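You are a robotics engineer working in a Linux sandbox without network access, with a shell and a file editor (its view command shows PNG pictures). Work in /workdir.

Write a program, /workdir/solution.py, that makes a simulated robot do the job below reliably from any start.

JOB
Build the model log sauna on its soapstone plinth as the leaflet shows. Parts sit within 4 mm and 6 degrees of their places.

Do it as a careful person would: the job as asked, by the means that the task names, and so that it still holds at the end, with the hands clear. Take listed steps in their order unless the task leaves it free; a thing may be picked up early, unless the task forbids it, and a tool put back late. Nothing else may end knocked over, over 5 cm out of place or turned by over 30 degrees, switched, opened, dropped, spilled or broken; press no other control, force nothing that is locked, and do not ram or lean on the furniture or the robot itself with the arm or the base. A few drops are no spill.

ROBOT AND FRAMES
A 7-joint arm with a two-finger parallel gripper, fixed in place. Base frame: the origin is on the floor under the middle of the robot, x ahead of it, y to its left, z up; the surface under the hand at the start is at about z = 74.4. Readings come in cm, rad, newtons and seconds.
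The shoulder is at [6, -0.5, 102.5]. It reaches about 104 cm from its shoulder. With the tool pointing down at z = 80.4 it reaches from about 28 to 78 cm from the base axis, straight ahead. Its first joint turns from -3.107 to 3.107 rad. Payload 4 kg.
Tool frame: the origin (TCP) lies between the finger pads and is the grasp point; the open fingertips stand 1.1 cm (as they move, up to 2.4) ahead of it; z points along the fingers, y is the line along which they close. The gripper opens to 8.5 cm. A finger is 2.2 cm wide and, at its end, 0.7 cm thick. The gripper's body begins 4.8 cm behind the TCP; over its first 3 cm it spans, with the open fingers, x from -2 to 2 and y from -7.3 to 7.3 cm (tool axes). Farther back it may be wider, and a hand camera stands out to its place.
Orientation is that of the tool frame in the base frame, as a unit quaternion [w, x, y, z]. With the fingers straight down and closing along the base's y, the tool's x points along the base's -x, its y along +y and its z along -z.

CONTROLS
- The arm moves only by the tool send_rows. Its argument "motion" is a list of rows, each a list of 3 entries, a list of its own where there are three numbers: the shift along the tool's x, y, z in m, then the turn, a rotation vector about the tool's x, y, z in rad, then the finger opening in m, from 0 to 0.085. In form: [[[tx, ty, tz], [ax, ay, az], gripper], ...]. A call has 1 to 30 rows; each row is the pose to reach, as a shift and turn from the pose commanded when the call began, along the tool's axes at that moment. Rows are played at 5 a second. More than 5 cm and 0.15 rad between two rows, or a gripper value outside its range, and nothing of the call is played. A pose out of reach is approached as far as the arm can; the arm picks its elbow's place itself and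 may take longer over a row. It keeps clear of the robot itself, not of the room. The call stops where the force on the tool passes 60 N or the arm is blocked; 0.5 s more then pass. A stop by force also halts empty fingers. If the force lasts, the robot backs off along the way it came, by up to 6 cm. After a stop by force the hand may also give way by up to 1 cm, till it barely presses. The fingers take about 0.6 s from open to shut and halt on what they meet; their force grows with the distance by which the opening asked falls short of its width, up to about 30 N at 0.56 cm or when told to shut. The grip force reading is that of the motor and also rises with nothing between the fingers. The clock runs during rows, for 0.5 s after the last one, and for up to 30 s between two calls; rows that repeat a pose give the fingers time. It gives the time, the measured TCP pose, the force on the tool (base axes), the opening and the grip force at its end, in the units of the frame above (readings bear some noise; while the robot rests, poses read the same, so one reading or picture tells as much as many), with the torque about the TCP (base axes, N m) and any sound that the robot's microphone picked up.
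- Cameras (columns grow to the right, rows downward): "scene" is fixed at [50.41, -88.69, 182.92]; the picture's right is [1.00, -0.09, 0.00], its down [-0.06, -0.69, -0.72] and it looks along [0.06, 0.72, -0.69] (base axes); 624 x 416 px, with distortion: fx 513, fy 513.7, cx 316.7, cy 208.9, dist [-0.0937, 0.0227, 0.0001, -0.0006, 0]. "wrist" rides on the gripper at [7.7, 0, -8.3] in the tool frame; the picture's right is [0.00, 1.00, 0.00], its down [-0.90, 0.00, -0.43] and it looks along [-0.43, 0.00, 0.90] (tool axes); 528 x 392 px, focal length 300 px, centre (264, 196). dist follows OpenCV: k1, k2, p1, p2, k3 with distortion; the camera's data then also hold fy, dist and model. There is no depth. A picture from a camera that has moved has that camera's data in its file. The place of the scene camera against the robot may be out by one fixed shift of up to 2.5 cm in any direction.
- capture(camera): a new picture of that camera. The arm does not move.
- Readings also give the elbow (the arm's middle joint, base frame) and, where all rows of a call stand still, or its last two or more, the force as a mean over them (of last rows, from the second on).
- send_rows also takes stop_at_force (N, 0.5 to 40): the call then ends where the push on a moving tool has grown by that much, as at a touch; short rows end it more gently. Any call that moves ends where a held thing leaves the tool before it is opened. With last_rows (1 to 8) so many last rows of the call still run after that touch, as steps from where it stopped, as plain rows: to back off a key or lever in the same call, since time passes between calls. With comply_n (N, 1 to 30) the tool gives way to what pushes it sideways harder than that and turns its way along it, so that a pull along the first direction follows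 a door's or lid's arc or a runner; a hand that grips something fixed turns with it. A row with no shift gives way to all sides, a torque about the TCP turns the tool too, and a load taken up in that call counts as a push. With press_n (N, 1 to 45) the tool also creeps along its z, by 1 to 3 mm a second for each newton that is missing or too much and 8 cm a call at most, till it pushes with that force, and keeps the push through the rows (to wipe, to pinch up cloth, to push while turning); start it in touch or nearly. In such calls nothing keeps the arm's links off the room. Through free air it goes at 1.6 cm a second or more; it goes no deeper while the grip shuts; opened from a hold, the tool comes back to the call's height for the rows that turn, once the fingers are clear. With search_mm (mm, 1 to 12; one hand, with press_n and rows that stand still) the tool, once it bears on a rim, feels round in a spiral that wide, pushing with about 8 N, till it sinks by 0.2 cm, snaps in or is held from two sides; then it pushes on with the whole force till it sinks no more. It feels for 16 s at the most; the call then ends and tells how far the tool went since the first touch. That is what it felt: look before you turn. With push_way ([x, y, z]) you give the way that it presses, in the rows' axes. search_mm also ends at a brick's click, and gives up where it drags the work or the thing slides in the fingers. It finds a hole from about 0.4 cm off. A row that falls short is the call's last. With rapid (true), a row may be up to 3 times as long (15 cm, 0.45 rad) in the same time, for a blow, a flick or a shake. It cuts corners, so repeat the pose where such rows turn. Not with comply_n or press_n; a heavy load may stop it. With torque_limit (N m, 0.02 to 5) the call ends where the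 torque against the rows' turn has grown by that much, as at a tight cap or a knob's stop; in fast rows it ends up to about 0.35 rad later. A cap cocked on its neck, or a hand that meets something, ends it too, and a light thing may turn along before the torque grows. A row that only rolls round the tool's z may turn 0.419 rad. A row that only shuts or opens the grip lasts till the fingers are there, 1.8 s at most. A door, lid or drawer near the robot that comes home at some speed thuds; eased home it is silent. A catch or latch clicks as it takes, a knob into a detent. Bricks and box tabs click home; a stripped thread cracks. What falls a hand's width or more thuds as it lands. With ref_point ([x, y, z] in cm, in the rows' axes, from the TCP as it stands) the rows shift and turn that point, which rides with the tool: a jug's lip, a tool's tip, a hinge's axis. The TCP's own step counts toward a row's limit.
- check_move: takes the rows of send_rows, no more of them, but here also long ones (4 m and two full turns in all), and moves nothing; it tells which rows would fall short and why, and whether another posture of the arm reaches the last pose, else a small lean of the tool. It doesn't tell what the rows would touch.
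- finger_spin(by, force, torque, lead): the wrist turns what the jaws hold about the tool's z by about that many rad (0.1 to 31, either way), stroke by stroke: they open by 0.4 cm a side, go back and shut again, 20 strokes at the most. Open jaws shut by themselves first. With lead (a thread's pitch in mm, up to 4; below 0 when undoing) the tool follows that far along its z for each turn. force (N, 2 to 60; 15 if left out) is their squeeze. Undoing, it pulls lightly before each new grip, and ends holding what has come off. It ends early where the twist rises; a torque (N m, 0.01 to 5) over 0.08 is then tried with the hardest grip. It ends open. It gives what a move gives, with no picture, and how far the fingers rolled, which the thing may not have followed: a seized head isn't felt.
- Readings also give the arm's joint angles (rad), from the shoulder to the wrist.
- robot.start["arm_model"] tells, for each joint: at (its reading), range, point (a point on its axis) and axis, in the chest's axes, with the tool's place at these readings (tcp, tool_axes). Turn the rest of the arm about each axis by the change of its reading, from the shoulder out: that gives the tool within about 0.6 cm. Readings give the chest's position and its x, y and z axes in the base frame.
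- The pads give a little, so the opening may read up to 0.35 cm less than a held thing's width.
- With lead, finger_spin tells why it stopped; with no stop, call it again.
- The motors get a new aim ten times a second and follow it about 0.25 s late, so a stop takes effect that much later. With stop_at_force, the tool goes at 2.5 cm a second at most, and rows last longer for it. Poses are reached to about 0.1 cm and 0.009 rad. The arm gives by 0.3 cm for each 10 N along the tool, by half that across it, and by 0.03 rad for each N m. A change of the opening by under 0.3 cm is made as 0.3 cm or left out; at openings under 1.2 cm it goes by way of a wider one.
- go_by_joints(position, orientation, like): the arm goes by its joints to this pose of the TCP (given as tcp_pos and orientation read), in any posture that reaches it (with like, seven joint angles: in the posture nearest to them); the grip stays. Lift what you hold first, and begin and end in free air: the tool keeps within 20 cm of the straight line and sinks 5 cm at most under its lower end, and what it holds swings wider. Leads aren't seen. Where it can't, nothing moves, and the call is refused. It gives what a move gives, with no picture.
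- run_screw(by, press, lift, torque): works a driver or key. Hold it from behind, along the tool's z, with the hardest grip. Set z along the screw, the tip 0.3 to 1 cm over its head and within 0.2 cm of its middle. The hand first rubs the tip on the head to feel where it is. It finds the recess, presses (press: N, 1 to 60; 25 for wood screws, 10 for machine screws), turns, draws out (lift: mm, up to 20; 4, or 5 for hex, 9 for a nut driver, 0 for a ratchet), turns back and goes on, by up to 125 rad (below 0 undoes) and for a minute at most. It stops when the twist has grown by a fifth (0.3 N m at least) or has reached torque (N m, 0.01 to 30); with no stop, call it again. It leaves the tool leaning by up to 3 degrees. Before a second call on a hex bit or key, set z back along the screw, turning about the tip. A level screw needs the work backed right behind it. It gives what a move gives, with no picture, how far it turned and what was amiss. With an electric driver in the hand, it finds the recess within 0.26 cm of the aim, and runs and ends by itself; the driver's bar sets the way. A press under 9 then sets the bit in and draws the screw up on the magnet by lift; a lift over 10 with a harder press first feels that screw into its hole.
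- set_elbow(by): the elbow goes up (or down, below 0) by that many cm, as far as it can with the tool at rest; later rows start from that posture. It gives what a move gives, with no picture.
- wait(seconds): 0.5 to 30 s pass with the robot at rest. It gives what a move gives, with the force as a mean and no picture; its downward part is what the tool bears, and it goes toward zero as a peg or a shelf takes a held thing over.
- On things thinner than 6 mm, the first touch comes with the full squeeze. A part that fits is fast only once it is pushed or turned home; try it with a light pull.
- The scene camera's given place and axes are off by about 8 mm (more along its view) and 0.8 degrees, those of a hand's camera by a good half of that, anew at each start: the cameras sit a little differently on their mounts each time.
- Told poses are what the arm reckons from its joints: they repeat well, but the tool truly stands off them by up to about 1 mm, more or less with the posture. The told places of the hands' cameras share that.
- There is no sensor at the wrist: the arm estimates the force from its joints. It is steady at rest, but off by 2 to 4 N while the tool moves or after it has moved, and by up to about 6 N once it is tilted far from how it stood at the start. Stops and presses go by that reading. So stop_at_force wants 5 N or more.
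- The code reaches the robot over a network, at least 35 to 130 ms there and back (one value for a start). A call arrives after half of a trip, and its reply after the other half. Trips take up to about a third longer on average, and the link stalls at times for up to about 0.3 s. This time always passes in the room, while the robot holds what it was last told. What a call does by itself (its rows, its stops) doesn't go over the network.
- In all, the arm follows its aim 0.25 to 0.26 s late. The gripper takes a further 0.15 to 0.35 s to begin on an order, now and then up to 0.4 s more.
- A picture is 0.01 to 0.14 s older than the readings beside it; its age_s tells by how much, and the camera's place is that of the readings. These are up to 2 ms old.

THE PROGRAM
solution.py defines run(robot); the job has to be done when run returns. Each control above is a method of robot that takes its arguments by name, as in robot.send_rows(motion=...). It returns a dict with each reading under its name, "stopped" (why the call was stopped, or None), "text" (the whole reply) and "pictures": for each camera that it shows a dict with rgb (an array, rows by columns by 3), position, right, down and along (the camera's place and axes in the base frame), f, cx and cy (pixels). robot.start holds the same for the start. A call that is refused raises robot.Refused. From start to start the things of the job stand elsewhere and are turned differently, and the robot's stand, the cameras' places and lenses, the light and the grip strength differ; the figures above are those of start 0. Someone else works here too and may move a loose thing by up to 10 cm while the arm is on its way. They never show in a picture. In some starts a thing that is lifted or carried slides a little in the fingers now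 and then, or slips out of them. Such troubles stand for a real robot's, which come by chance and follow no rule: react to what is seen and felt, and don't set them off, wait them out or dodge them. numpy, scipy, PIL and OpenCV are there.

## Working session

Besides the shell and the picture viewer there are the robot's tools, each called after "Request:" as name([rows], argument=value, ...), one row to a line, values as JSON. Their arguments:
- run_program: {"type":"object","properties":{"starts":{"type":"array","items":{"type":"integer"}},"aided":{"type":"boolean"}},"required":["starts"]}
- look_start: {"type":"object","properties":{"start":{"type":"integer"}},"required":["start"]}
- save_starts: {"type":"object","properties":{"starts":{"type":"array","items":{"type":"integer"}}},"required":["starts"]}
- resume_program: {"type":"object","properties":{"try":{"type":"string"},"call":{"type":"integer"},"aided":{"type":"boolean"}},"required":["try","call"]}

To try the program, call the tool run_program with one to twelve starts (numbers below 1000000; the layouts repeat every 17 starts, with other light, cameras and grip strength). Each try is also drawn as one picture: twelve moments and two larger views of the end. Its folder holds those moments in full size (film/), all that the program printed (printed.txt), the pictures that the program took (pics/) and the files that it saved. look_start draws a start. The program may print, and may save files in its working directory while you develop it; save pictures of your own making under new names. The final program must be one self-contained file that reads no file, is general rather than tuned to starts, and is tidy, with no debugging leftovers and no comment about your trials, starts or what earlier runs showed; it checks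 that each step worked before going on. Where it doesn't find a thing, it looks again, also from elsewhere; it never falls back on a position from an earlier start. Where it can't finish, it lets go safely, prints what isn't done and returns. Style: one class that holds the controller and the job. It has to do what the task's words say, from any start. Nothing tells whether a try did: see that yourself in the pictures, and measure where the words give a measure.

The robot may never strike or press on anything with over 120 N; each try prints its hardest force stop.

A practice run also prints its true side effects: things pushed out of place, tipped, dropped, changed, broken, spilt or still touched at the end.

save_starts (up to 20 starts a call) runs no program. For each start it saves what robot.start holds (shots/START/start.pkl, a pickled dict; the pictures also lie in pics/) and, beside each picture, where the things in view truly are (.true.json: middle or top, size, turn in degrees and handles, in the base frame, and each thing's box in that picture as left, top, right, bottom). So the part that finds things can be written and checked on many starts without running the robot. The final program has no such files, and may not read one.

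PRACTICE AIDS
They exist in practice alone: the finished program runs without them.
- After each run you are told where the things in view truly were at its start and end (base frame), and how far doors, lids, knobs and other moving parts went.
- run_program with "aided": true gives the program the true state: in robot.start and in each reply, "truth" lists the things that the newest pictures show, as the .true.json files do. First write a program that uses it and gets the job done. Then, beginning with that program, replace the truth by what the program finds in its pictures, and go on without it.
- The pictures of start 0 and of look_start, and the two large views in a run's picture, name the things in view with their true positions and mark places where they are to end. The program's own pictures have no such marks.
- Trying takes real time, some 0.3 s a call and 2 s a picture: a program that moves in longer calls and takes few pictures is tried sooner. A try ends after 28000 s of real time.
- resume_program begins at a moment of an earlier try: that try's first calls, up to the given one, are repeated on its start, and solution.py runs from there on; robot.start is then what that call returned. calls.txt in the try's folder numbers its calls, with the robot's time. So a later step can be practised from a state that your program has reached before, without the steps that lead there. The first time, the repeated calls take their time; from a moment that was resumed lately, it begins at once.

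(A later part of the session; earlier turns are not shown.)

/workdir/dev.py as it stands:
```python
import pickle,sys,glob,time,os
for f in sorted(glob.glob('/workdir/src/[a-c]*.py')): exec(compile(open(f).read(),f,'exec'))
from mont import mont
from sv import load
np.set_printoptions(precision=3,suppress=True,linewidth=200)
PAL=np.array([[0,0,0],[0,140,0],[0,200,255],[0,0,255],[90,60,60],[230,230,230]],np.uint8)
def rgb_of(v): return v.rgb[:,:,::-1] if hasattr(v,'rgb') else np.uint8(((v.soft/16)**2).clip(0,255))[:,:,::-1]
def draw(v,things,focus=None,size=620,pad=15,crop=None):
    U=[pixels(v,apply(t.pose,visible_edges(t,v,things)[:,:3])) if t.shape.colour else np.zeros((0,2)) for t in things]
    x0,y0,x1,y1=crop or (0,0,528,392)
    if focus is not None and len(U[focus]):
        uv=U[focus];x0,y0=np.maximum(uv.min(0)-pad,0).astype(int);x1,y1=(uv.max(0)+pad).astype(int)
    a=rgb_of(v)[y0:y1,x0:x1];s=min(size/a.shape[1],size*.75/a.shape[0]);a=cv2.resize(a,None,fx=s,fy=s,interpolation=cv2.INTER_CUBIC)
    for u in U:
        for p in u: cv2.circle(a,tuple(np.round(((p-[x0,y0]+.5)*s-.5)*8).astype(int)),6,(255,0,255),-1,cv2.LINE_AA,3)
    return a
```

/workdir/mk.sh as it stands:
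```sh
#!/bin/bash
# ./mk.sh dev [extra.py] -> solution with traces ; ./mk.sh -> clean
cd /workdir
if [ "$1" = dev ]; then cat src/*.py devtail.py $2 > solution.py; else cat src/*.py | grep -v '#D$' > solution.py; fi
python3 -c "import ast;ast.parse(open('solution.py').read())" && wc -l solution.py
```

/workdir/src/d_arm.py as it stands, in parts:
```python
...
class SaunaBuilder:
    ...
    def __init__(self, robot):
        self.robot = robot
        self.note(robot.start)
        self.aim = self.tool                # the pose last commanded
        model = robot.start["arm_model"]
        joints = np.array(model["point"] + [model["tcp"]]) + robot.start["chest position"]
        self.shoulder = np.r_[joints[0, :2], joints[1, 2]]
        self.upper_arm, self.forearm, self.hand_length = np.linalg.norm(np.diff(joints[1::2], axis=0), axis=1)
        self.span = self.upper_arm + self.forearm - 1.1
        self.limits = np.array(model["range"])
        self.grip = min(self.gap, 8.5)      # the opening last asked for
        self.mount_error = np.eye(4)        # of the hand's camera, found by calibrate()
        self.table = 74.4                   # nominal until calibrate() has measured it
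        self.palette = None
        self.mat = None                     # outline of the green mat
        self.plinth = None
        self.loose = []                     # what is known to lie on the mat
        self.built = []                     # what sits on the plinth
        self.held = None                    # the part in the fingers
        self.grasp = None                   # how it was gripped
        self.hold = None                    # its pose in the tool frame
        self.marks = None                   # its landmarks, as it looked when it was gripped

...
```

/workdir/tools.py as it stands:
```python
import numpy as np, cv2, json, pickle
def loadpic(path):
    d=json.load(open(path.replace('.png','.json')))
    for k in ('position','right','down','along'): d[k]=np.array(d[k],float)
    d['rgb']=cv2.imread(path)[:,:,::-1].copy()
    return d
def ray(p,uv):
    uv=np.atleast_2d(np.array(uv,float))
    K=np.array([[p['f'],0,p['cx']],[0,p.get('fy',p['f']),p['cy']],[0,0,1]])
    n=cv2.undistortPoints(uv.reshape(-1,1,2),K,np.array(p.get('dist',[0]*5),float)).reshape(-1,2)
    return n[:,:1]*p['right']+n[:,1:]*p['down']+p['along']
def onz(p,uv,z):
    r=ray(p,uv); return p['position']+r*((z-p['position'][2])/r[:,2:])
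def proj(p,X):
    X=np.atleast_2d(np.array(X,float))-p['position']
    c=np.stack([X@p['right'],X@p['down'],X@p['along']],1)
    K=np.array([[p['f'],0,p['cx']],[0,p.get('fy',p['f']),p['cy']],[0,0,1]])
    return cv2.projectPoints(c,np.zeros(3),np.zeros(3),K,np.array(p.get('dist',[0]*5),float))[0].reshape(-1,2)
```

```bash
cd /workdir && cat src/e_see.py
```

```text
    # ------------------------------------------------------------ seeing

    def prepare(self, views):
        for view in views:
            view.camera = view.told @ self.mount_error
            classify(view, self.palette)
        return views

    def look(self):
        view = read_picture(self.robot.capture(camera="wrist")["pictures"]["wrist"], self.gap)
        self.snapshot(view)  #D
        return self.prepare([view])[0]

    def look_at(self, point, side=0, lean=25, way=45):
        """A view of a point; side turns the camera from the outer side of the hand. None if there is no room."""
        for more in (0, 6, 12, 20, 30):
            T = self.aimed(point, self.bearing(point) + side, lean + more, way)
            if self.joints_for(T) is not None and self.is_clear(T, 2) and self.travel(T):
                return self.look()
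        return None

    def outline_mat(self, views):
        corner, size = self.shoulder[:2] - 120, (int(240 / CELL),) * 2
        votes = table_votes(views, corner, size, self.table)
        patches, count = ndimage.label(grown(grown(votes[MAT] > 0.5 * votes.sum(0), -3), 3))
        if not count:
            return None
        sizes = np.bincount(patches.ravel())[1:]
        cells = np.argwhere(np.isin(patches, 1 + np.flatnonzero(sizes > 0.05 * sizes.max())))
        return cv2.convexHull(np.float32(corner + CELL * cells[:, ::-1]))[:, 0]

    def detect(self, views, kinds, known=(), rough=False):
        """What lies on the mat besides the known things. What is none of these kinds comes back as a lump."""
        corner = self.mat.min(0)
        size = tuple(int(n) for n in (self.mat.max(0) - corner) / CELL)
        open_cells = grown(filled(size, [(self.mat - corner) / CELL]), -3)
        found, fresh, votes = [], list(known), None
        while True:
            if votes is None or any(t.shape.high[2] > 7 for t in fresh):
                votes = table_votes(views, corner, size, self.table + 0.9, [*known, *found])
            open_cells &= ~grown(filled(size, [(footprint(t.shape, t.pose) - corner) / CELL for t in fresh]), 2)
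            taken = open_cells & (votes[MAT] < 0.2 * votes.sum(0))
            patches, count = ndimage.label(grown(grown(taken, -2), 2))
            sizes = np.bincount(patches.ravel())[1:] * CELL ** 2
            if not count or sizes.max() < 2.5:
                return found
            window = ndimage.find_objects(patches)[sizes.argmax()]
            blob = patches[window] == sizes.argmax() + 1
            origin = corner + CELL * np.array([window[1].start, window[0].start])
            colours = votes[:, window[0], window[1]][:, blob].sum(1)
            thing = self.explain(blob, origin, colours / colours.sum(), views, kinds, [*known, *found], rough)
            fresh = [thing] if thing else []
            if not thing:
                open_cells[window] &= ~blob
                thing = self.lump(origin + CELL * np.argwhere(blob)[:, ::-1])
            found.append(thing)

    def lump(self, cells):
        centre, sides, angle = cv2.minAreaRect(np.float32(cells))
        height = np.clip(1.3 * min(sides), 2.5, 29 if max(sides) > 30 else 8)
        shape = solid([box(sides[0] / 2 + 0.1, sides[1] / 2 + 0.1, (0, height))])
        return thing_of("lump", pose((*centre, self.table)) @ spin("z", angle), shape)

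    def explain(self, blob, origin, colours, views, kinds, others, rough):
        """The part that accounts best for a patch of the map, or None."""
        others = [t for t in others if t.kind != "lump"]
        guesses = []
        for kind in kinds:
            shape = SHAPES[kind]
            for rest in shape.rests[:1 if shape.colour == "stone" else None]:
                area = cv2.contourArea(footprint(shape, rest))
                if blob.sum() * CELL ** 2 * colours[TINTS[shape.colour]].sum() > 0.35 * area:
                    score, T = placement(blob, origin, shape, rest)
                    if score > 0.3:
                        guesses.append((score * area, kind, raised(T, self.table)))
        best, most, largest = None, 0, 0
        for area, kind, T in sorted(guesses, key=lambda guess: -guess[0]):
            if area < 0.5 * largest:
                break
            shape, tried = SHAPES[kind], []
            middle = pose(apply(T, shape.middle))
            near = best_views(views, middle[:3, 3], 3)
            squat = min(cv2.minAreaRect(footprint(shape, T))[1]) > 0.7 * max(cv2.minAreaRect(footprint(shape, T))[1])
            for turn in range(0, 360, 90 if squat else 180):
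                thing = thing_of(kind, middle @ spin("z", turn) @ inv(middle) @ T)
                if not near or any(misfit(shape, thing.pose, other)[1] < 1 for other in tried):
                    continue
                tried.append(thing.pose)
                if rough:
                    support = fit(thing, near[:1], (), (0, 1, 2, 5), (12, 8, 4), (4, 3, 2))
                else:
                    support = fit(thing, near, others, FLAT, (10, 6, 3), (2, 2))
                areas = coverage(thing, near[:1] if rough else near)
                merit = (areas[TINTS[shape.colour]].sum() - 4 * areas[MAT]) / len(near) * support ** 2
                merit *= 1.15 if T[2, 2] > 0.99 else 1
                thing.support, thing.wrong = support, areas[MAT] / areas.sum()  #D
                if getattr(self, "verbose", 0): self.trace("guess", kind, T[:2, 3].round(), np.round(T[2, :3]), turn, "%.2f %.3f %.1f" % (support, thing.wrong, merit), areas.round())  #D
                if support > 0.4 and colours_match(thing, areas) and merit > most and apart(thing.pose, tried[-1])[0] < 4 \
                        and all(room_between(shape, thing.pose, t.shape, t.pose, 0) > -0.4 for t in others):
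                    best, most, largest = thing, merit, max(largest, area)
        return best

    def sweep(self):
        """Views from above of as much of the mat as the hand can get over."""
        spots = [(*(self.shoulder + apply(spin("z", angle), (radius, 0, 0)))[:2], self.table)
                 for radius, step in ((36, 34), (58, 22), (80, 17)) for angle in np.arange(-7, 8) * step if abs(angle) < 125]
        self.grip = 8.5
        views = [self.look()]
        while True:
            self.mat = self.outline_mat(views)
            if self.mat is None:
                wanted = [spot for spot in spots if abs(self.bearing(spot)) < 70]
            else:
                wanted = [spot for spot in spots if cv2.pointPolygonTest(self.mat, spot[:2], True) > -3]
            if not wanted:
                return views
            spot = min(wanted, key=lambda at: np.linalg.norm(at[:2] - views[-1].camera[:2, 3]))
            spots.remove(spot)
            views += filter(None, [self.look_at(spot)])

    def solve_mount(self, plinth, views):
        """Fits the plinth and the camera's seat on the hand together. Whether the pictures bear both out."""
        if fit(plinth, self.prepare(views), (), (0, 1, 2, 5), (20, 14, 10, 6, 4), (4, 3, 3, 2, 2, 2), mount=True) < 0.5:
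            return False
        self.plinth, self.table = plinth, plinth.pose[2, 3]
        self.mount_error = inv(views[0].told) @ views[0].camera
        return True

    def look_round(self, point, sides=5):
        """Close views of a point from all round."""
        ways = ((-150, 5, 25), (-75, -10, 25), (0, 25, 27), (75, 0, 25), (150, -10, 25))
        return list(filter(None, [self.look_at(point, *way) for way in ways[2 - sides // 2:][:sides]]))

    def survey(self):
        """Finds the plinth, calibrates the camera on it and lists the loose things. False without a plinth."""
        views = self.sweep()
        self.palette = palette_of(views)
        found = self.detect(self.prepare(views), ["plinth"], rough=True) if self.mat is not None else []
        for plinth in [t for t in found if t.kind == "plinth"]:
            far = best_views(views, plinth.pose[:3, 3], 8)
            if self.solve_mount(plinth, far):
                self.loose = self.detect(self.prepare(views), ["leaflet", "roof"], [plinth], rough=True)
                close = self.look_round(apply(plinth.pose, (0, 0, FLOOR)))
                if self.solve_mount(plinth, close + far):
                    self.trace("survey", len(views), len(close), self.plinth.pose[:3, 3])  #D
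                    self.mat = self.outline_mat(self.prepare(views))
                    self.take_stock(self.prepare(views + close))
                    return True
        self.trace("NOTE no plinth")  #D
        return False

    def confirm(self, thing, views):
        """Whether a loose thing is about where it was thought to be; if so, its pose is brought up to date."""
        trial = thing_of(thing.kind, thing.pose)
        others = [t for t in self.things() if t is not thing and t.kind != "lump"]
        support = fit(trial, views, others, FLAT, (8, 4), (3, 2, 2))
        self.trace("  confirm", thing.kind, "%.2f" % support, "%.2f %.1f" % apart(trial.pose, thing.pose), coverage(trial, views).round())  #D
        if support < 0.42 or not colours_match(trial, coverage(trial, views)) or apart(trial.pose, thing.pose)[0] > 0.6:
            return False
        thing.pose = trial.pose
        return True

    def take_stock(self, views=None):
        """Lists what lies on the mat, with closer looks at whatever doesn't agree with the kit."""
        views = views or self.sweep()
        due = Counter(kind for _, kind, _ in leaflet_steps()[len(self.built):]) + Counter(["leaflet"])
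        for sides in ((-50, 50), (0, 140), ()):
            self.loose = self.detect(views, list(due), [self.plinth, *self.built])
            seen = Counter(t.kind for t in self.loose)
            self.trace("stock", len(views), "miss", dict(due - seen), "extra", dict(seen - due), [(t.kind, t.pose[:3, 3], t.pose[2, :3]) for t in self.loose if t.kind == "lump" or not upright(t)])  #D
            doubtful = [t for t in self.loose if t.kind in seen - due and due - seen or not upright(t)]
            if not doubtful:
                return
            for thing, side in itertools.product(doubtful[:7], sides):
                views += filter(None, [self.look_at(apply(thing.pose, thing.shape.middle), side, 5, 27)])

    def house_stands(self, view):
        """False where a view shows that the plinth, with what is built on it, is no longer where it was."""
        house, others = joined([self.plinth, *self.built]), self.things() + [self.held]
        if len(visible_edges(house, view, others)) < 150:
            return True
        support = fit(house, [view], others, FLAT, edges=(6, 3, 2))
        self.trace("  house %.2f %.2f" % (support, apart(house.pose, self.plinth.pose)[0]))  #D
        return support > 0.35 and apart(house.pose, self.plinth.pose)[0] < 0.3

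    def find_house(self):
        """Brings the place of the plinth, with what is built on it, up to date."""
        if not self.built:
            self.survey()
            return
        views = self.sweep()
        self.loose = self.detect(views, ["plinth", "leaflet", "roof"], rough=True)
        for T in [self.plinth.pose] + [t.pose for t in self.loose if t.kind == "plinth"]:
            members = [thing_of(t.kind, T @ inv(self.plinth.pose) @ t.pose) for t in (self.plinth, *self.built)]
            house = joined(members)
            if fit(house, self.look_round(apply(T, (0, 0, 4)), 3), members, (0, 1, 2, 5), (10, 5), (4, 3, 2)) > 0.45:
                for thing, member in zip((self.plinth, *self.built), members):
                    thing.pose = house.pose @ inv(T) @ member.pose
                break
        self.take_stock(views)

    def match_hold(self, view, marks, shifts, drops, swings):
        """Moves the hold by the slide that best explains a view; small slides are preferred. Tells the likeness."""
        part, y = view.tool @ self.hold, view.tool[:3, 1]
        down = unit(y * y[2] - (0, 0, 1))
        pivot = pose(apply(view.tool @ self.grasp.hold, self.grasp.point), np.c_[np.cross(y, down), y, down])
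        amounts, changes = slides(shifts, drops, swings)
        poses = pivot @ changes @ inv(pivot) @ part
        scores = likeness(*marks, view, edge_field(view), poses)
        best = np.argmax(scores - np.abs(amounts) @ (0.25, 0.05, 0.008) - 0.025 * amounts.any(1))
        self.hold = inv(view.tool) @ poses[best]
        return scores[best]

    def check_grip(self, view):
        """Finds where the part lies between the pads that have just closed. False if it isn't there."""
        part = thing_of(self.grasp.part.kind, view.tool @ self.hold)
        others = [t for t in self.things() if t is not self.grasp.part and t.kind != "lump"]
        score = self.match_hold(view, model_marks(part, view, others), np.arange(-35, 36) / 50, [0], [0])
        part.pose = view.tool @ self.hold
        self.marks = landmarks(part, view, others)
        areas = coverage(part, [view])
        support = fit(part, [view], others, FLAT)
        self.trace("  gripped %.2f %.2f %.2f" % (score, support, areas[MAT] / areas.sum()), apply(self.hold @ inv(self.grasp.hold), (0, 0, 1.4)) - (0, 0, 1.4))  #D
        return score > 0.2 and support > 0.3 and colours_match(part, areas)

    def check_hold(self, view):
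        """Follows the held part where it has slid or swung in the fingers. False if it can't be made out."""
        before = self.hold  #D
        shows = in_sight(view, apply(view.tool @ self.hold, self.marks[0]), self.things())
        marks = [column[shows] for column in self.marks]
        self.match_hold(view, marks, [0], np.arange(-10, 37) * 0.06, np.arange(-60, 61) / 2)
        score = self.match_hold(view, marks, np.arange(-3, 4) * 0.03, np.arange(-4, 5) / 50, np.arange(-4, 5) / 5)
        self.held.pose = view.tool @ self.hold
        self.trace("  hold %.2f" % score, (apply(self.hold @ inv(before), (0, 0, 1.4)) - (0, 0, 1.4))[[0, 2]], "%.1f" % np.degrees(rotvec(self.hold @ inv(before)))[1])  #D
        if apart(self.hold, before)[0] > 0.08 or apart(self.hold, before)[1] > 0.9: self.trace("SLID")  #D
        return score > 0.22
```

```bash
cd /workdir && cat src/f_plan.py src/g_job.py src/z_run.py
```

```text
    # ------------------------------------------------------------ planning

    def grasps(self, part):
        """Ways of gripping a part that the arm can reach, the plainest first.

        The hand leans about its closing axis. For a far part it may also come askew or tilted,
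        so that the closing pads turn the part to themselves.
        """
        tilts = (0, -12, 12, -24, 24, -36, 36) if part.kind == "gable" else (0, -12, 12)
        skews = (0, -15, 15, -30, 30, -45, 45) if part.shape.colour == "wood" else (0, -12, 12)
        ways = itertools.product(pinches(part.kind), (1, -1), range(-55, 56, 5), skews, tilts if upright(part) else [0])
        ways = [(way[0][0] + abs(way[2]) / 20 + abs(way[3]) / 10 + abs(way[4]) / 6 + 2 * any(way[3:]), way) for way in ways]
        for cost, ((_, point, axis, width, bite), side, lean, skew, tilt) in sorted(ways, key=lambda way: way[0]):
            y = side * part.pose[:3, axis]
            if abs(y[2]) > 0.75:
                continue
            z = unit(y * y[2] - (0, 0, 1))
            square = pose(apply(part.pose, point), np.c_[np.cross(y, z), y, z])
            pads = square @ spin("z", skew) @ spin("x", tilt)
            T = pads @ spin("y", lean) @ pose((0, 0, bite - fingertip(width)))
            if self.joints_for(T) is None:
                continue
            slant = np.radians(max(abs(skew), abs(tilt)))
            least = (width + 3.6 * np.sin(slant)) / np.cos(slant)
            low = min(self.headroom(hand_shape(round(gap, 1)), T) for gap in (width, least + 1))
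            T = pose(pads[:3, 2] * max(0, 0.3 - low) / pads[2, 2]) @ T
            turned = pads @ inv(square) @ part.pose
            if low > 0.1 - bite and room_between(hand_shape(round(width + 0.2, 1)), T, part.shape, turned, 0.1) > 0.03:
                yield SimpleNamespace(part=part, point=point, cost=cost, tool=T, way_in=pads[:3, 2], width=width,
                                      least=least, hold=inv(T) @ turned, turned=turned)

    def tightness(self, grasp):
        """Chooses the opening for a grasp and tells what its lack of room costs."""
        options = []
        for spare, cost in ((1.6, 0), (0.9, 0.3)):
            gap = round(min(grasp.least + spare, 8.5), 1)
            room = min(self.room(hand_shape(gap), pose(-back * grasp.way_in) @ grasp.tool, 0.6, grasp.part)
                       for back in (0, 2.5))
            options.append((cost + 3 * (0.6 - room) + 20 * max(0, 0.1 - room), gap))
        cost, grasp.opening = min(options)
        if apart(grasp.turned, grasp.part.pose)[1] > 1:
            swept = [between(grasp.part.pose, grasp.turned, share) for share in (0.3, 0.65, 1)]
            cost += 10 * (0.5 - min(self.room(grasp.part.shape, T, 0.5, grasp.part) for T in swept))
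        return cost

    def seating(self, grasp, hold, goal):
        """The cost and the part's pose for the best way to set it, held so, on goal."""
        best = np.inf, None
        for same in grasp.part.shape.same:
            T = goal @ same @ inv(hold)
            joints = self.joints_for(T) if T[2, 2] < -0.5 else None
            if joints is not None and self.joints_for(raised(T, 7)) is not None:
                hands = [hand_shape(round(grasp.width + spare, 1)) for spare in (0, RELEASE)]
                room = min(min(self.room(hand, T, 0.5, grasp.part), self.headroom(hand, T) + 0.2) for hand in hands)
                cost = 6 * (0.5 - room) + 0.1 * abs(joints[6])
                if room > 0.05 and cost < best[0]:
                    best = cost, goal @ same
        return best

    def landings(self, grasp, hold):
        """The resting poses in which a part, held so, can be set on the mat, with their costs; best first."""
        kind, shape, found = grasp.part.kind, grasp.part.shape, []
        hand = hand_shape(round(grasp.width + RELEASE, 1))
        for rest, same in itertools.product(shape.rests, shape.same):
            T = rest @ same @ inv(hold)
            if T[2, 2] < -0.5 and apply(T, hand.corners)[:, 2].min() > -0.1:
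                found.append((8 * turns_to_go(kind, rest) + 5 * (1 + T[2, 2]) ** 2, rest @ same))
        return sorted(found, key=lambda landing: landing[0])

    def choose(self, parts, goal):
        """The best grasp on any of these parts for getting it to goal, or None."""
        best, least = None, 45
        for part in parts:
            floor = 0 if upright(part) else 5 + 8 * max(0, turns_to_go(part.kind, part.pose) - 1)
            for grasp in self.grasps(part):
                if grasp.cost + floor >= least:
                    break
                cost = grasp.cost
                if not upright(part):
                    cost += 5 + min([20] + [cost for cost, _ in self.landings(grasp, grasp.hold)])
                if cost < least:
                    cost += self.tightness(grasp)
                if cost < least and upright(part):
                    cost += min(self.seating(grasp, grasp.hold, goal)[0], 5)
                if cost < least:
                    best, least = grasp, cost
        if best: self.trace("choose", best.part.kind, best.part.pose[:3, 3], "cost %.2f %.2f" % (best.cost, least), best.opening, best.hold[:3, 3], best.tool[:3, 2])  #D
        return best

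    def free_spot(self):
        """A pose on a clear, near part of the mat in which the held part can be set, as upright as may be."""
        shape, now = self.held.shape, self.aim @ self.hold
        for _, rest in self.landings(self.grasp, self.hold):
            spots = []
            for radius, angle, turn in itertools.product(range(38, 72, 4), range(-72, 73, 4), range(0, 360, 30)):
                about = spin("z", self.bearing(now[:3, 3]) + angle)
                at = (self.shoulder + apply(about, (radius, 0, 0)))[:2]
                if cv2.pointPolygonTest(self.mat, at.tolist(), True) > 2:
                    T = pose((*at, self.table)) @ about @ spin("z", turn) @ rest
                    spots.append((np.linalg.norm(at - now[:2, 3]) + apart(T, now)[1] / 8 + abs(radius - 54) / 2, T))
            spots.sort(key=lambda spot: spot[0])
            for margin, (_, T) in itertools.product((4, 2, 1), spots):
                if all(cv2.pointPolygonTest(self.mat, p.tolist(), True) > margin for p in footprint(shape, T)) \
                        and self.room(shape, T, margin) >= margin:
                    cost, spot = self.seating(self.grasp, self.hold, T)
                    if cost < 2.9:
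                        return spot
        return self.grasp.turned

    # ------------------------------------------------------------ handling

    def holding(self):
        if self.held and self.gap < self.grasp.width - 0.75:
            self.trace("LOST", self.held.kind, self.tool[:3, 3], self.gap)  #D
            self.held.pose = self.tool @ self.hold
            self.held = None
        return self.held is not None

    def take(self, grasp):
        """Looks at a part from close by, grips it and lifts it. False where it isn't found at its place."""
        part, before = grasp.part, grasp.part.pose
        self.grasp, self.grip = grasp, grasp.opening
        top = apply(part.pose, part.shape.corners)[:, 2].max() - grasp.tool[2, 3]
        over = self.drawn_in(raised(pose(-4 * grasp.tool[:3, 2]) @ grasp.tool, 9 if part.kind == "roof" else max(5, top + 2)))
        if not self.travel(over) or not self.confirm(part, [self.look()]):
            return False
        T = part.pose @ inv(before) @ grasp.tool
        above = self.drawn_in(pose(-3.7 * grasp.way_in) @ T)
        if self.move(above, 2.0) and self.play(self.line(above, T, 1.0) + [T], stop_at_force=TOUCH):
            self.set_grip(grasp.width - 1.2)
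            self.trace("  gap", self.gap, self.reply["grip_force"], (inv(T) @ self.tool)[:3, 3], np.array(self.reply["joint angles"]))  #D
            view = self.look()
            lag = inv(view.tool) @ T        # the pads have centred the part and squared it to themselves
            self.hold = pose(lag[:3, 3] * (1, 0, 1), rotvec(lag) * (0, 1, 0)) @ grasp.hold
            if abs(self.gap - grasp.width) < 0.45 and self.check_grip(view):
                self.loose.remove(part)
                self.held = part
                self.rise(4.5)
                return True
            self.trace("MOVED")  #D
            self.set_grip(grasp.opening)
        self.move(above, 1.5)
        self.move(over)
        return False

    def hover(self, target):
        """Brings the held part over target; tells the height at which it is just clear of what is there."""
        shape = self.held.shape
        entry = next(up for up in np.arange(0.6, 99, 0.15) if self.room(shape, raised(target, up), 0.3) >= 0.3)
        self.travel(self.drawn_in(raised(target @ inv(self.hold), entry + 2.4)))
        return entry

    def lower(self, goal, height):
        """Brings the held part to that height over goal and lowers it till it is there or touches."""
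        T = raised(goal, -0.03) @ inv(self.hold)
        free = self.settle(raised(T, height)) and self.play(self.line(self.aim, T, 0.4) + [T], stop_at_force=TOUCH)
        self.trace("  down", free, self.tool[:3, 3] - T[:3, 3], "%.2f" % apart(T, self.tool)[1], self.reply["wrist_force"])  #D

    def insert(self, target):
        """Sets the held part on the house. Where it catches, it is lifted a little and tried just beside."""
        part, tried = self.held, []
        entry = height = self.hover(target)
        nudge = np.zeros(3)
        for attempt in range(15):
            view = self.look() if self.holding() else None
            if not view or not self.check_hold(view):
                return False
            if not self.house_stands(view):
                self.house_moved = True
                return False
            if attempt:
                off = apply(part.pose, part.shape.corners) - apply(target, part.shape.corners)
                high = np.abs(off[:, 2]).max()
                self.trace("  seat %.2f" % high, off.mean(0) @ target[:3, :3], nudge)  #D
                if high < 0.36:
                    return True
                if high > entry + 1 and height > entry + 1:
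                    return False
                tried += [nudge, off.mean(0) @ target[:3, :3] * (1, 1, 0)]
                height = high + 0.3
                options = sorted(NUDGES, key=lambda n: np.linalg.norm(n * (1, 1.2, 0))
                                 + 0.25 * np.exp(-((tried - n) ** 2).sum(1) / 0.09 ** 2).sum())
                nudge = next((n for n in options if self.room(part.shape, raised(target @ pose(n), height), 0.1) > 0), nudge)
            self.lower(target @ pose(nudge), height)
        return False

    def let_go(self, spare):
        """Opens the fingers by that much and draws them off the part along their pads."""
        self.set_grip(self.grasp.width + spare)
        self.held.pose = self.tool @ self.hold
        top = apply(self.held.pose, self.held.shape.corners)[:, 2].max() - self.aim[2, 3]
        self.held = None
        self.move(raised(self.aim, top + 3), 1.0)
        self.rise(6)

    def sits(self, part, target):
        """Whether the part just let go of is seen at its place; its pose is brought up to date."""
        part.pose = target
        middle, views = apply(target, part.shape.middle), [self.look()]
        self.loose.append(part)
        if part.shape.colour != "wood":
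            side = (heading(self.aim) - self.bearing(middle)) % 180 - 90
            views += filter(None, [self.look_at(middle, side, 0, 25)])
        for free, reach in ((FLAT, 0.2), (FREE, 0.3)):
            if free is FREE:
                self.trace("NOTE second look")  #D
                views += self.look_round(middle, 3)
            trial = thing_of(part.kind, target)
            support = fit(trial, views, [t for t in self.things() if t is not part], free, edges=(5, 3, 2, 2))
            off, askew = misfit(part.shape, trial.pose, target)
            self.trace("  placed", part.kind, "%.2f %.2f %.1f" % (support, off, askew))  #D
            if support > 0.48 and off < reach and askew < 4:
                part.pose = trial.pose
                return True
        self.loose.remove(part)
        return False

    def park(self):
        """Sets the held part on the mat. Whether it is then seen to lie there."""
        part = self.held
        self.rise(next(up for up in range(1, 99) if self.room(part.shape, raised(self.aim @ self.hold, up), 1) >= 1))
        if not self.holding():
            return False
        spot = self.free_spot()
        self.trace("  park", spot[:3, 3], spot[2, :3])  #D
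        height = self.hover(spot)
        for _ in range(3):
            if not self.holding():
                return False
            self.check_hold(self.look())
            if np.abs(apply(part.pose, part.shape.corners) - apply(spot, part.shape.corners))[:, 2].max() < 0.25:
                break
            self.lower(spot, height)
        if not self.holding():
            return False
        wide = hand_shape(round(min(self.grasp.width + 2, 8.5), 1))
        self.let_go(2 if self.room(wide, self.aim, 0.3) >= 0.3 else RELEASE)
        return self.sits(part, spot)

    def find_again(self, part):
        self.take_stock()

    def add(self, kind, seat):
        """One go at putting a part of this kind on its seat."""
        target = self.built[-1].pose @ pose((0, 0, SOCKET_FLOOR)) if kind == "chimney" else self.plinth.pose @ seat
        grasp = self.choose([t for t in self.loose if t.kind == kind], target)
        if not grasp or not self.take(grasp):
            self.take_stock()
            return False
        part, self.house_moved = grasp.part, False
        goal = self.seating(grasp, self.hold, target)[1] if grasp.cost < 2 and upright(part) else None
        if goal is not None and self.holding() and self.insert(goal):
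            self.let_go(RELEASE)
            if self.sits(part, goal):
                part.pose = part.pose if kind == "roof" else goal
                self.loose.remove(part)
                self.built.append(part)
                return True
        parked = self.holding() and self.park()
        if self.house_moved:
            self.trace("NOTE house moved")  #D
            self.find_house()
        if not parked:
            self.find_again(part)
        return False

    def build(self):
        self.palette = palette_of([read_picture(self.robot.start["pictures"]["wrist"], self.gap)])
        self.rise(max(0, self.table + 34 - self.aim[2, 3]))
        self.jump(self.drawn_in(self.aimed((*self.aim[:2, 3], self.table), self.bearing(self.aim[:2, 3]), 25, 45)))
        if not any(self.survey() for _ in range(3)):
            print("Not done: the plinth wasn't found, so nothing is built.")
            return
        for step, kind, seat in leaflet_steps():
            if not any(self.add(kind, seat) for _ in range(8)):
                print(f"Not done: the {kind} of step {step} and all that follows it.")
                break
        self.rise(10)


def run(robot):
    SaunaBuilder(robot).build()
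```

```bash
cd /workdir; cat t10.py dev2.py ev.sh show.py; ls runs | tail -30; ls shots
```

```text
from dev2 import *
D=pickle.load(open('det.pkl','rb'))
np.set_printoptions(precision=2)
for s in map(int,sys.argv[1:]):
    b,V,S=ready(s);b.loose=[thing_of(k,T) for k,T in D[s]];t0=time.time();b.verbose=len(sys.argv)==2;o=[]
    for st,k,seat in leaflet_steps():
        g=b.choose([t for t in b.loose if t.kind==k],b.plinth.pose@seat)
        if g is None: o.append(k[:2]+':NONE');b.built.append(thing_of(k,b.plinth.pose@seat));continue
        o.append('%s:%.1f/%.1f/%.1f'%(k[:2],g.cost,b.tightness(g),b.seating(g.part,g.hold,g.width,b.plinth.pose@seat)[0]))
        b.loose.remove(g.part);g.part.pose=b.plinth.pose@seat;b.built.append(g.part)
    print(s,' '.join(o),'%.0fs'%(time.time()-t0))
from dev import *
exec(compile(''.join(open(f).read() for f in sorted(glob.glob('/workdir/src/[d-y]*.py'))),'cls','exec'))
SaunaBuilder.trace=lambda self,*a: print(*a) if getattr(self,'verbose',0) else None
def builder(S): return SaunaBuilder(SimpleNamespace(start=S))
def ready(s):
    L,S=load(s);V=[read_picture(l['pic'],l['gap']) for l in L];b=builder(S)
    b.mount_error,P=pickle.load(open('/workdir/cal.pkl','rb'))[s];b.plinth=thing_of('plinth',P);b.table=P[2,3]
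    b.palette=palette_of(V[:12]);b.prepare(V);b.mat=b.outline_mat(V[:12]);return b,V,S
def onz(v,uv,z):
    r=v.camera[:3,:3]@np.r_[(np.array(uv)-v.centre)/v.f,1];return v.camera[:3,3]+r*(z-v.camera[2,3])/r[2]
import tools
def restore(b, st):
    un = lambda p: p and thing_of(p[0], p[1], p[2] and solid(p[2]))
    for k in ('grip', 'mount_error', 'palette', 'table', 'mat', 'hold', 'width','gap'): setattr(b, k, st[k])
    b.plinth = un(st['plinth']); b.held = un(st['held']); b.loose = [un(p) for p in st['loose']]; b.built = [un(p) for p in st['built']]
_S0=None
@functools.cache
def snaps(run): return pickle.load(open(rundir(run)+'/snaps.pkl','rb'))[0]
def rundir(run): return sorted(glob.glob('/workdir/runs/*'+str(run)+'*' if '_' in str(run) else '/workdir/runs/*_start%s'%run))[-1]
def at(run,n,state=None):
    global _S0
    if _S0 is None: _S0=pickle.load(open('/workdir/shots/0/start.pkl','rb'))
    b=builder(_S0);st=snaps(run)[n];restore(b,snaps(run)[state or n]);b.gap=st['gap']
    p=tools.loadpic(sorted(glob.glob(rundir(run)+'/pics/*_wrist.png'),key=lambda f:int(f.split('/')[-1].split('_')[0]))[list(snaps(run)).index(n)-len(snaps(run))]);v=read_picture(p,st['gap']);v.rgb=p['rgb']
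    b.aim=b.tool=v.tool
    return b,b.prepare([v])[0]
#!/bin/bash
# ev.sh RUN start... : unusual lines only
r=$1; shift
for s in "$@"; do echo "== $s"; awk '/choose/{k=$3 ($4 ~ /log/ ? "" : "")} /SLID/{print k, prev} /MOVED|LOST|park|stock|down False|plinth\?|Error|NOTE/{print k, $0} /confirm/{x=($4=="log")?$5:$4; if (x<0.5) print k,$0} /placed/{x=($4=="log")?$5:$4; y=($4=="log")?$6:$5; if (x<0.5||y>0.2) print k,$0} / seat /{if ($3>0.25) print k,$0} {prev=$0}' runs/${r}_start$s/trace.txt | sed 's/  */ /g; s/array//g' | cut -c1-${W:-110} | head -${N:-40}; done
# show.py RUN cols size overlay n1 n2 ...   (env CROP=x0,y0,x1,y1)
from dev2 import *
run,cols,size,ov=sys.argv[1],int(sys.argv[2]),int(sys.argv[3]),int(sys.argv[4]);ims=[]
crop=os.environ.get('CROP');crop=crop and tuple(map(int,crop.split(',')))
for n in sys.argv[5:]:
    if ':' in n: run,n=n.split(':')
    n=int(n)
    b,v=at(run,n);T=b.things() if ov==2 else []
    if b.held and ov and b.hold is not None: b.held.pose=v.tool@b.hold;T=T+[b.held]
    a=draw(v,T,None,size,crop=crop);cv2.putText(a,str(n),(3,16),0,.55,(255,255,0),1);ims.append(a)
mont(ims,'v/m.png',cols)
006_start107
006_start108
006_start109
006_start110
007_start111
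007_start112
007_start113
007_start114
007_start115
007_start116
007_start117
007_start118
008_start104
009_start104
010_start102
010_start103
010_start105
010_start110
011_start104
011_start106
011_start107
011_start108
011_start109
011_start110
011_start111
011_start112
011_start113
011_start114
011_start115
011_start116
0
1
10
1000
1001
1002
1003
1004
1005
1006
1007
1008
1009
11
12
13
14
15
16
17
18
2
21
3
34
35
38
4
5
51
52
55
6
68
7
8
9
```

View /workdir/start0/pics/000_scene.png

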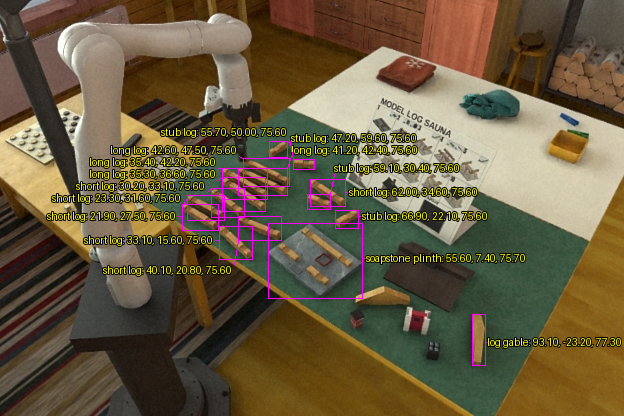

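```bash
cd /workdir && sed -i 's/b.seating(g.part,g.hold,g.width,b.plinth.pose@seat)/b.seating(g,g.hold,b.plinth.pose@seat)/' t10.py && sed -i 's/^        self.marks = None                   # its landmarks, as it looked when it was gripped/&\n        self.house_moved = False/' src/d_arm.py && (timeout 550 python3 t10.py 102 103 104 105 106 107 108 109 > o1.txt 2>&1 & timeout 550 python3 t10.py 110 111 112 113 114 115 116 117 118 > o2.txt 2>&1; wait); cat o1.txt o2.txt
```

```text
102 st:4.0/0.7/1.9 do:0.5/0.0/0.1 sh:0.0/0.0/0.3 sh:0.9/0.0/1.7 st:1.0/0.0/1.8 st:1.0/0.0/1.7 lo:0.2/0.2/0.3 sh:0.0/0.0/0.1 sh:0.4/0.0/0.7 st:0.3/0.0/1.0 st:0.3/0.0/1.0 lo:0.5/0.7/0.2 sh:0.0/1.8/0.1 sh:0.0/0.0/0.1 lo:0.0/1.8/0.2 lo:0.0/0.0/0.1 ga:0.0/0.0/0.0 ga:8.0/0.0/0.1 ro:1.2/0.0/0.1 ch:0.0/0.0/0.1 19s
103 st:0.0/0.0/0.4 do:0.0/0.0/0.1 sh:0.0/0.0/0.4 sh:0.9/0.0/1.8 st:1.0/0.0/1.6 st:0.8/0.0/2.1 lo:0.2/0.0/0.2 sh:0.0/0.0/0.2 sh:0.4/0.0/0.7 st:0.3/1.8/0.9 st:0.5/0.0/0.8 lo:0.0/0.0/0.1 sh:0.0/0.0/0.2 sh:0.0/0.0/0.2 lo:0.0/0.0/0.1 lo:10.1/0.0/inf ga:0.0/0.0/0.1 ga:0.0/0.0/0.1 ro:3.8/0.0/0.1 ch:0.0/0.0/0.0 17s
104 st:0.0/0.0/0.3 do:0.0/0.0/0.0 sh:0.0/0.0/0.3 sh:0.9/0.0/1.7 st:1.0/0.0/1.7 st:1.0/0.0/1.7 lo:0.2/1.2/0.3 sh:0.0/0.0/0.1 sh:0.4/0.8/0.6 st:0.3/0.0/1.1 st:0.5/0.0/1.5 lo:0.0/1.5/0.2 sh:0.2/2.7/0.1 sh:0.0/0.0/0.1 lo:0.0/0.0/0.2 lo:1.2/0.0/0.6 ga:0.0/0.0/0.0 ga:0.5/0.0/0.0 ro:1.0/0.0/0.1 ch:0.0/0.0/0.0 18s
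105 st:0.0/0.0/0.3 do:0.0/0.0/0.0 sh:0.0/0.0/0.3 sh:0.9/0.0/1.7 st:1.0/0.0/1.8 st:1.0/0.0/1.7 lo:0.5/0.0/0.3 sh:0.0/0.0/0.1 sh:0.4/0.0/0.6 st:0.3/0.0/1.0 st:0.3/8.5/1.0 lo:0.0/0.4/0.2 sh:0.2/2.2/0.1 sh:0.0/0.0/0.1 lo:0.0/0.0/0.2 lo:7.2/0.0/0.1 ga:0.0/0.0/0.0 ga:0.0/0.0/0.0 ro:1.2/0.0/0.1 ch:0.0/0.0/0.0 15s
106 st:0.0/0.0/0.3 do:0.0/0.0/0.0 sh:0.0/0.0/0.3 sh:0.9/0.0/1.7 st:1.0/0.0/1.8 st:1.0/0.0/1.7 lo:0.2/0.0/0.3 sh:0.0/0.0/0.1 sh:0.4/0.0/0.6 st:0.3/0.0/1.0 st:0.5/0.0/1.5 lo:0.0/0.0/0.2 sh:0.0/0.0/0.1 sh:0.2/0.0/0.1 lo:0.0/0.0/0.2 lo:1.0/0.0/0.6 ga:0.0/0.0/0.0 ga:1.0/0.0/0.1 ro:1.8/0.0/0.1 ch:0.0/0.0/0.0 12s
107 st:0.0/0.0/0.3 do:0.0/0.0/0.0 sh:0.0/0.0/0.3 sh:0.9/0.0/1.7 st:1.0/0.0/1.7 st:1.0/0.0/1.7 lo:0.5/0.0/0.3 sh:0.0/0.0/0.1 sh:0.4/0.0/0.6 st:0.3/0.0/1.1 st:4.3/0.0/1.0 lo:0.0/0.0/0.2 sh:0.0/1.4/0.1 sh:0.0/0.0/0.1 lo:0.7/0.0/0.8 lo:2.0/0.0/0.6 ga:0.0/0.0/0.0 ga:0.0/0.0/0.0 ro:0.0/0.0/0.1 ch:0.0/0.0/0.0 15s
108 st:0.0/0.0/0.5 do:0.0/0.0/0.0 sh:0.0/0.0/0.4 sh:0.9/0.0/1.8 st:1.0/0.0/1.7 st:1.0/0.0/1.6 lo:0.2/0.3/0.2 sh:0.0/0.0/0.2 sh:0.4/0.0/0.7 st:0.3/0.0/0.9 st:0.5/0.0/0.8 lo:0.0/0.0/0.1 sh:0.0/0.0/0.2 sh:0.0/0.0/0.2 lo:4.0/0.0/0.0 lo:5.7/0.0/0.1 ga:0.0/0.0/0.2 ga:0.0/0.0/0.2 ro:0.2/0.0/0.0 ch:0.2/0.6/0.0 14s
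109 st:0.0/0.0/0.3 do:0.0/0.0/0.0 sh:0.0/0.0/0.3 sh:0.9/0.0/1.7 st:1.0/0.0/1.8 st:0.8/0.1/2.2 lo:0.5/0.0/0.3 sh:0.0/0.4/0.1 sh:0.4/0.5/0.6 st:0.3/1.6/1.1 st:2.3/0.0/2.1 lo:0.5/0.0/0.8 sh:0.0/1.7/0.1 sh:0.0/0.0/0.1 lo:0.9/0.0/0.7 lo:0.0/0.0/0.1 ga:0.0/0.0/0.0 ga:0.5/0.0/0.0 ro:1.0/0.0/0.1 ch:1.0/0.0/0.0 18s
110 st:0.0/0.0/0.3 do:0.0/0.0/0.0 sh:0.0/0.0/0.3 sh:0.9/0.0/1.7 st:1.0/0.0/1.8 st:1.0/0.0/1.7 lo:0.2/0.0/0.3 sh:0.0/0.0/0.1 sh:0.4/0.0/0.6 st:0.3/0.0/1.0 st:0.5/0.0/1.5 lo:0.0/0.0/0.2 sh:0.2/0.0/0.1 sh:0.2/0.5/0.1 lo:0.0/0.0/0.2 lo:0.0/0.0/0.1 ga:0.0/0.0/0.0 ga:0.0/0.0/0.0 ro:1.2/0.0/0.1 ch:0.5/0.0/0.0 12s
111 st:0.0/0.0/0.3 do:0.0/0.0/0.0 sh:0.0/0.0/0.3 sh:0.9/0.0/1.7 st:1.0/0.0/1.8 st:0.8/0.0/2.2 lo:0.2/0.3/0.3 sh:0.0/0.0/0.1 sh:0.4/1.1/0.6 st:0.3/0.0/1.1 st:0.3/0.0/1.0 lo:0.0/0.0/0.2 sh:0.0/1.6/0.1 sh:0.0/0.0/0.1 lo:1.0/0.0/0.6 lo:2.0/0.0/0.7 ga:0.0/0.0/0.0 ga:0.0/0.0/0.0 ro:0.8/0.0/0.1 ch:0.0/0.0/0.0 15s
112 st:6.5/0.0/2.4 do:1.0/0.0/0.1 sh:0.0/0.0/0.3 sh:0.9/0.0/1.7 st:1.0/0.0/1.8 st:1.0/0.0/1.7 lo:0.2/0.0/0.3 sh:0.0/0.0/0.1 sh:0.4/0.1/0.6 st:0.3/0.0/1.1 st:1.5/1.9/1.9 lo:0.0/0.3/0.2 sh:0.0/0.2/0.1 sh:0.0/0.0/0.1 lo:0.0/0.8/0.2 lo:0.0/0.0/0.1 ga:0.0/0.0/0.0 ga:0.0/0.0/0.0 ro:0.8/0.0/0.1 ch:0.0/0.0/0.0 16s
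113 st:0.0/0.0/0.4 do:0.0/0.0/0.0 sh:0.0/0.0/0.4 sh:0.9/0.0/1.8 st:1.0/0.0/1.7 st:1.0/0.0/1.7 lo:0.2/0.0/0.2 sh:0.0/0.0/0.2 sh:0.4/0.8/0.7 st:0.3/0.0/0.9 st:4.5/0.0/1.4 lo:0.0/0.0/0.1 sh:0.4/2.2/0.7 sh:0.0/0.0/0.2 lo:0.0/0.0/0.1 lo:1.0/0.0/0.5 ga:0.0/0.0/0.1 ga:0.0/0.0/0.1 ro:0.0/0.0/0.0 ch:0.0/0.0/0.0 26s
114 st:0.0/0.0/0.3 do:0.0/0.0/0.0 sh:0.0/0.0/0.3 sh:0.9/0.0/1.7 st:1.0/0.0/1.8 st:1.0/0.0/1.7 lo:1.5/0.0/0.8 sh:0.0/0.0/0.1 sh:0.4/0.3/0.6 st:0.3/0.0/1.0 st:0.5/0.0/1.0 lo:0.0/4.3/0.2 sh:0.0/0.0/0.1 sh:0.0/0.0/0.1 lo:0.5/11.2/0.2 lo:0.0/0.0/0.1 ga:0.0/0.0/0.0 ga:0.0/0.0/0.0 ro:4.2/0.0/0.0 ch:0.0/0.0/0.0 102s
115 st:0.0/0.0/0.3 do:0.0/0.0/0.0 sh:0.0/0.0/0.3 sh:0.9/0.0/1.7 st:1.0/0.0/1.7 st:1.0/0.0/1.7 lo:0.5/0.4/0.3 sh:0.0/0.0/0.1 sh:0.4/0.0/0.6 st:0.3/0.0/1.1 st:0.3/0.0/1.0 lo:0.0/0.0/0.2 sh:0.0/0.0/0.1 sh:NONE lo:0.0/1.3/0.2 lo:0.7/0.0/0.8 ga:0.0/0.0/0.0 ga:0.0/0.0/0.0 ro:0.0/0.0/0.1 ch:0.0/0.0/0.0 10s
116 st:0.0/0.0/0.3 do:0.0/0.0/0.0 sh:0.0/0.0/0.3 sh:0.9/0.0/1.7 st:1.0/0.0/1.8 st:1.0/0.0/1.7 lo:0.2/0.0/0.3 sh:0.0/0.0/0.1 sh:0.4/0.0/0.6 st:0.3/0.0/1.0 st:1.8/0.0/inf lo:0.0/0.3/0.2 sh:0.0/2.0/0.1 sh:0.0/0.0/0.1 lo:0.0/0.0/0.2 lo:1.0/0.0/0.6 ga:0.0/0.0/0.0 ga:0.0/0.0/0.0 ro:1.8/0.0/0.1 ch:0.5/0.3/0.0 16s
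117 st:0.0/0.0/0.3 do:0.0/0.0/0.0 sh:0.0/0.0/0.3 sh:0.9/0.0/1.7 st:1.0/0.0/1.7 st:1.0/0.0/1.7 lo:0.2/0.0/0.3 sh:0.0/0.0/0.1 sh:0.4/0.0/0.6 st:0.3/0.0/1.1 st:0.5/1.6/1.5 lo:0.0/0.0/0.2 sh:0.0/0.0/0.1 sh:0.0/0.0/0.1 lo:0.5/0.0/0.2 lo:4.2/0.0/0.1 ga:0.0/0.0/0.0 ga:0.0/0.0/0.0 ro:0.8/0.0/0.1 ch:0.0/0.0/0.0 10s
118 st:0.0/0.0/0.3 do:0.0/0.0/0.0 sh:0.0/0.0/0.3 sh:0.9/0.3/1.7 st:1.0/0.0/1.8 st:1.0/0.0/1.7 lo:0.2/0.0/0.3 sh:0.0/1.3/0.1 sh:0.4/1.7/0.6 st:0.3/0.0/1.0 st:2.5/0.0/2.3 lo:0.0/0.0/0.2 sh:1.2/3.1/0.7 sh:0.0/0.0/0.1 lo:0.0/0.0/0.2 lo:1.2/0.0/0.6 ga:0.0/0.0/0.0 ga:0.0/0.0/0.0 ro:1.5/0.0/0.1 ch:0.2/0.0/0.0 22s
```

```bash
cd /workdir && ./mk.sh dev
```

```text
1347 solution.py
```

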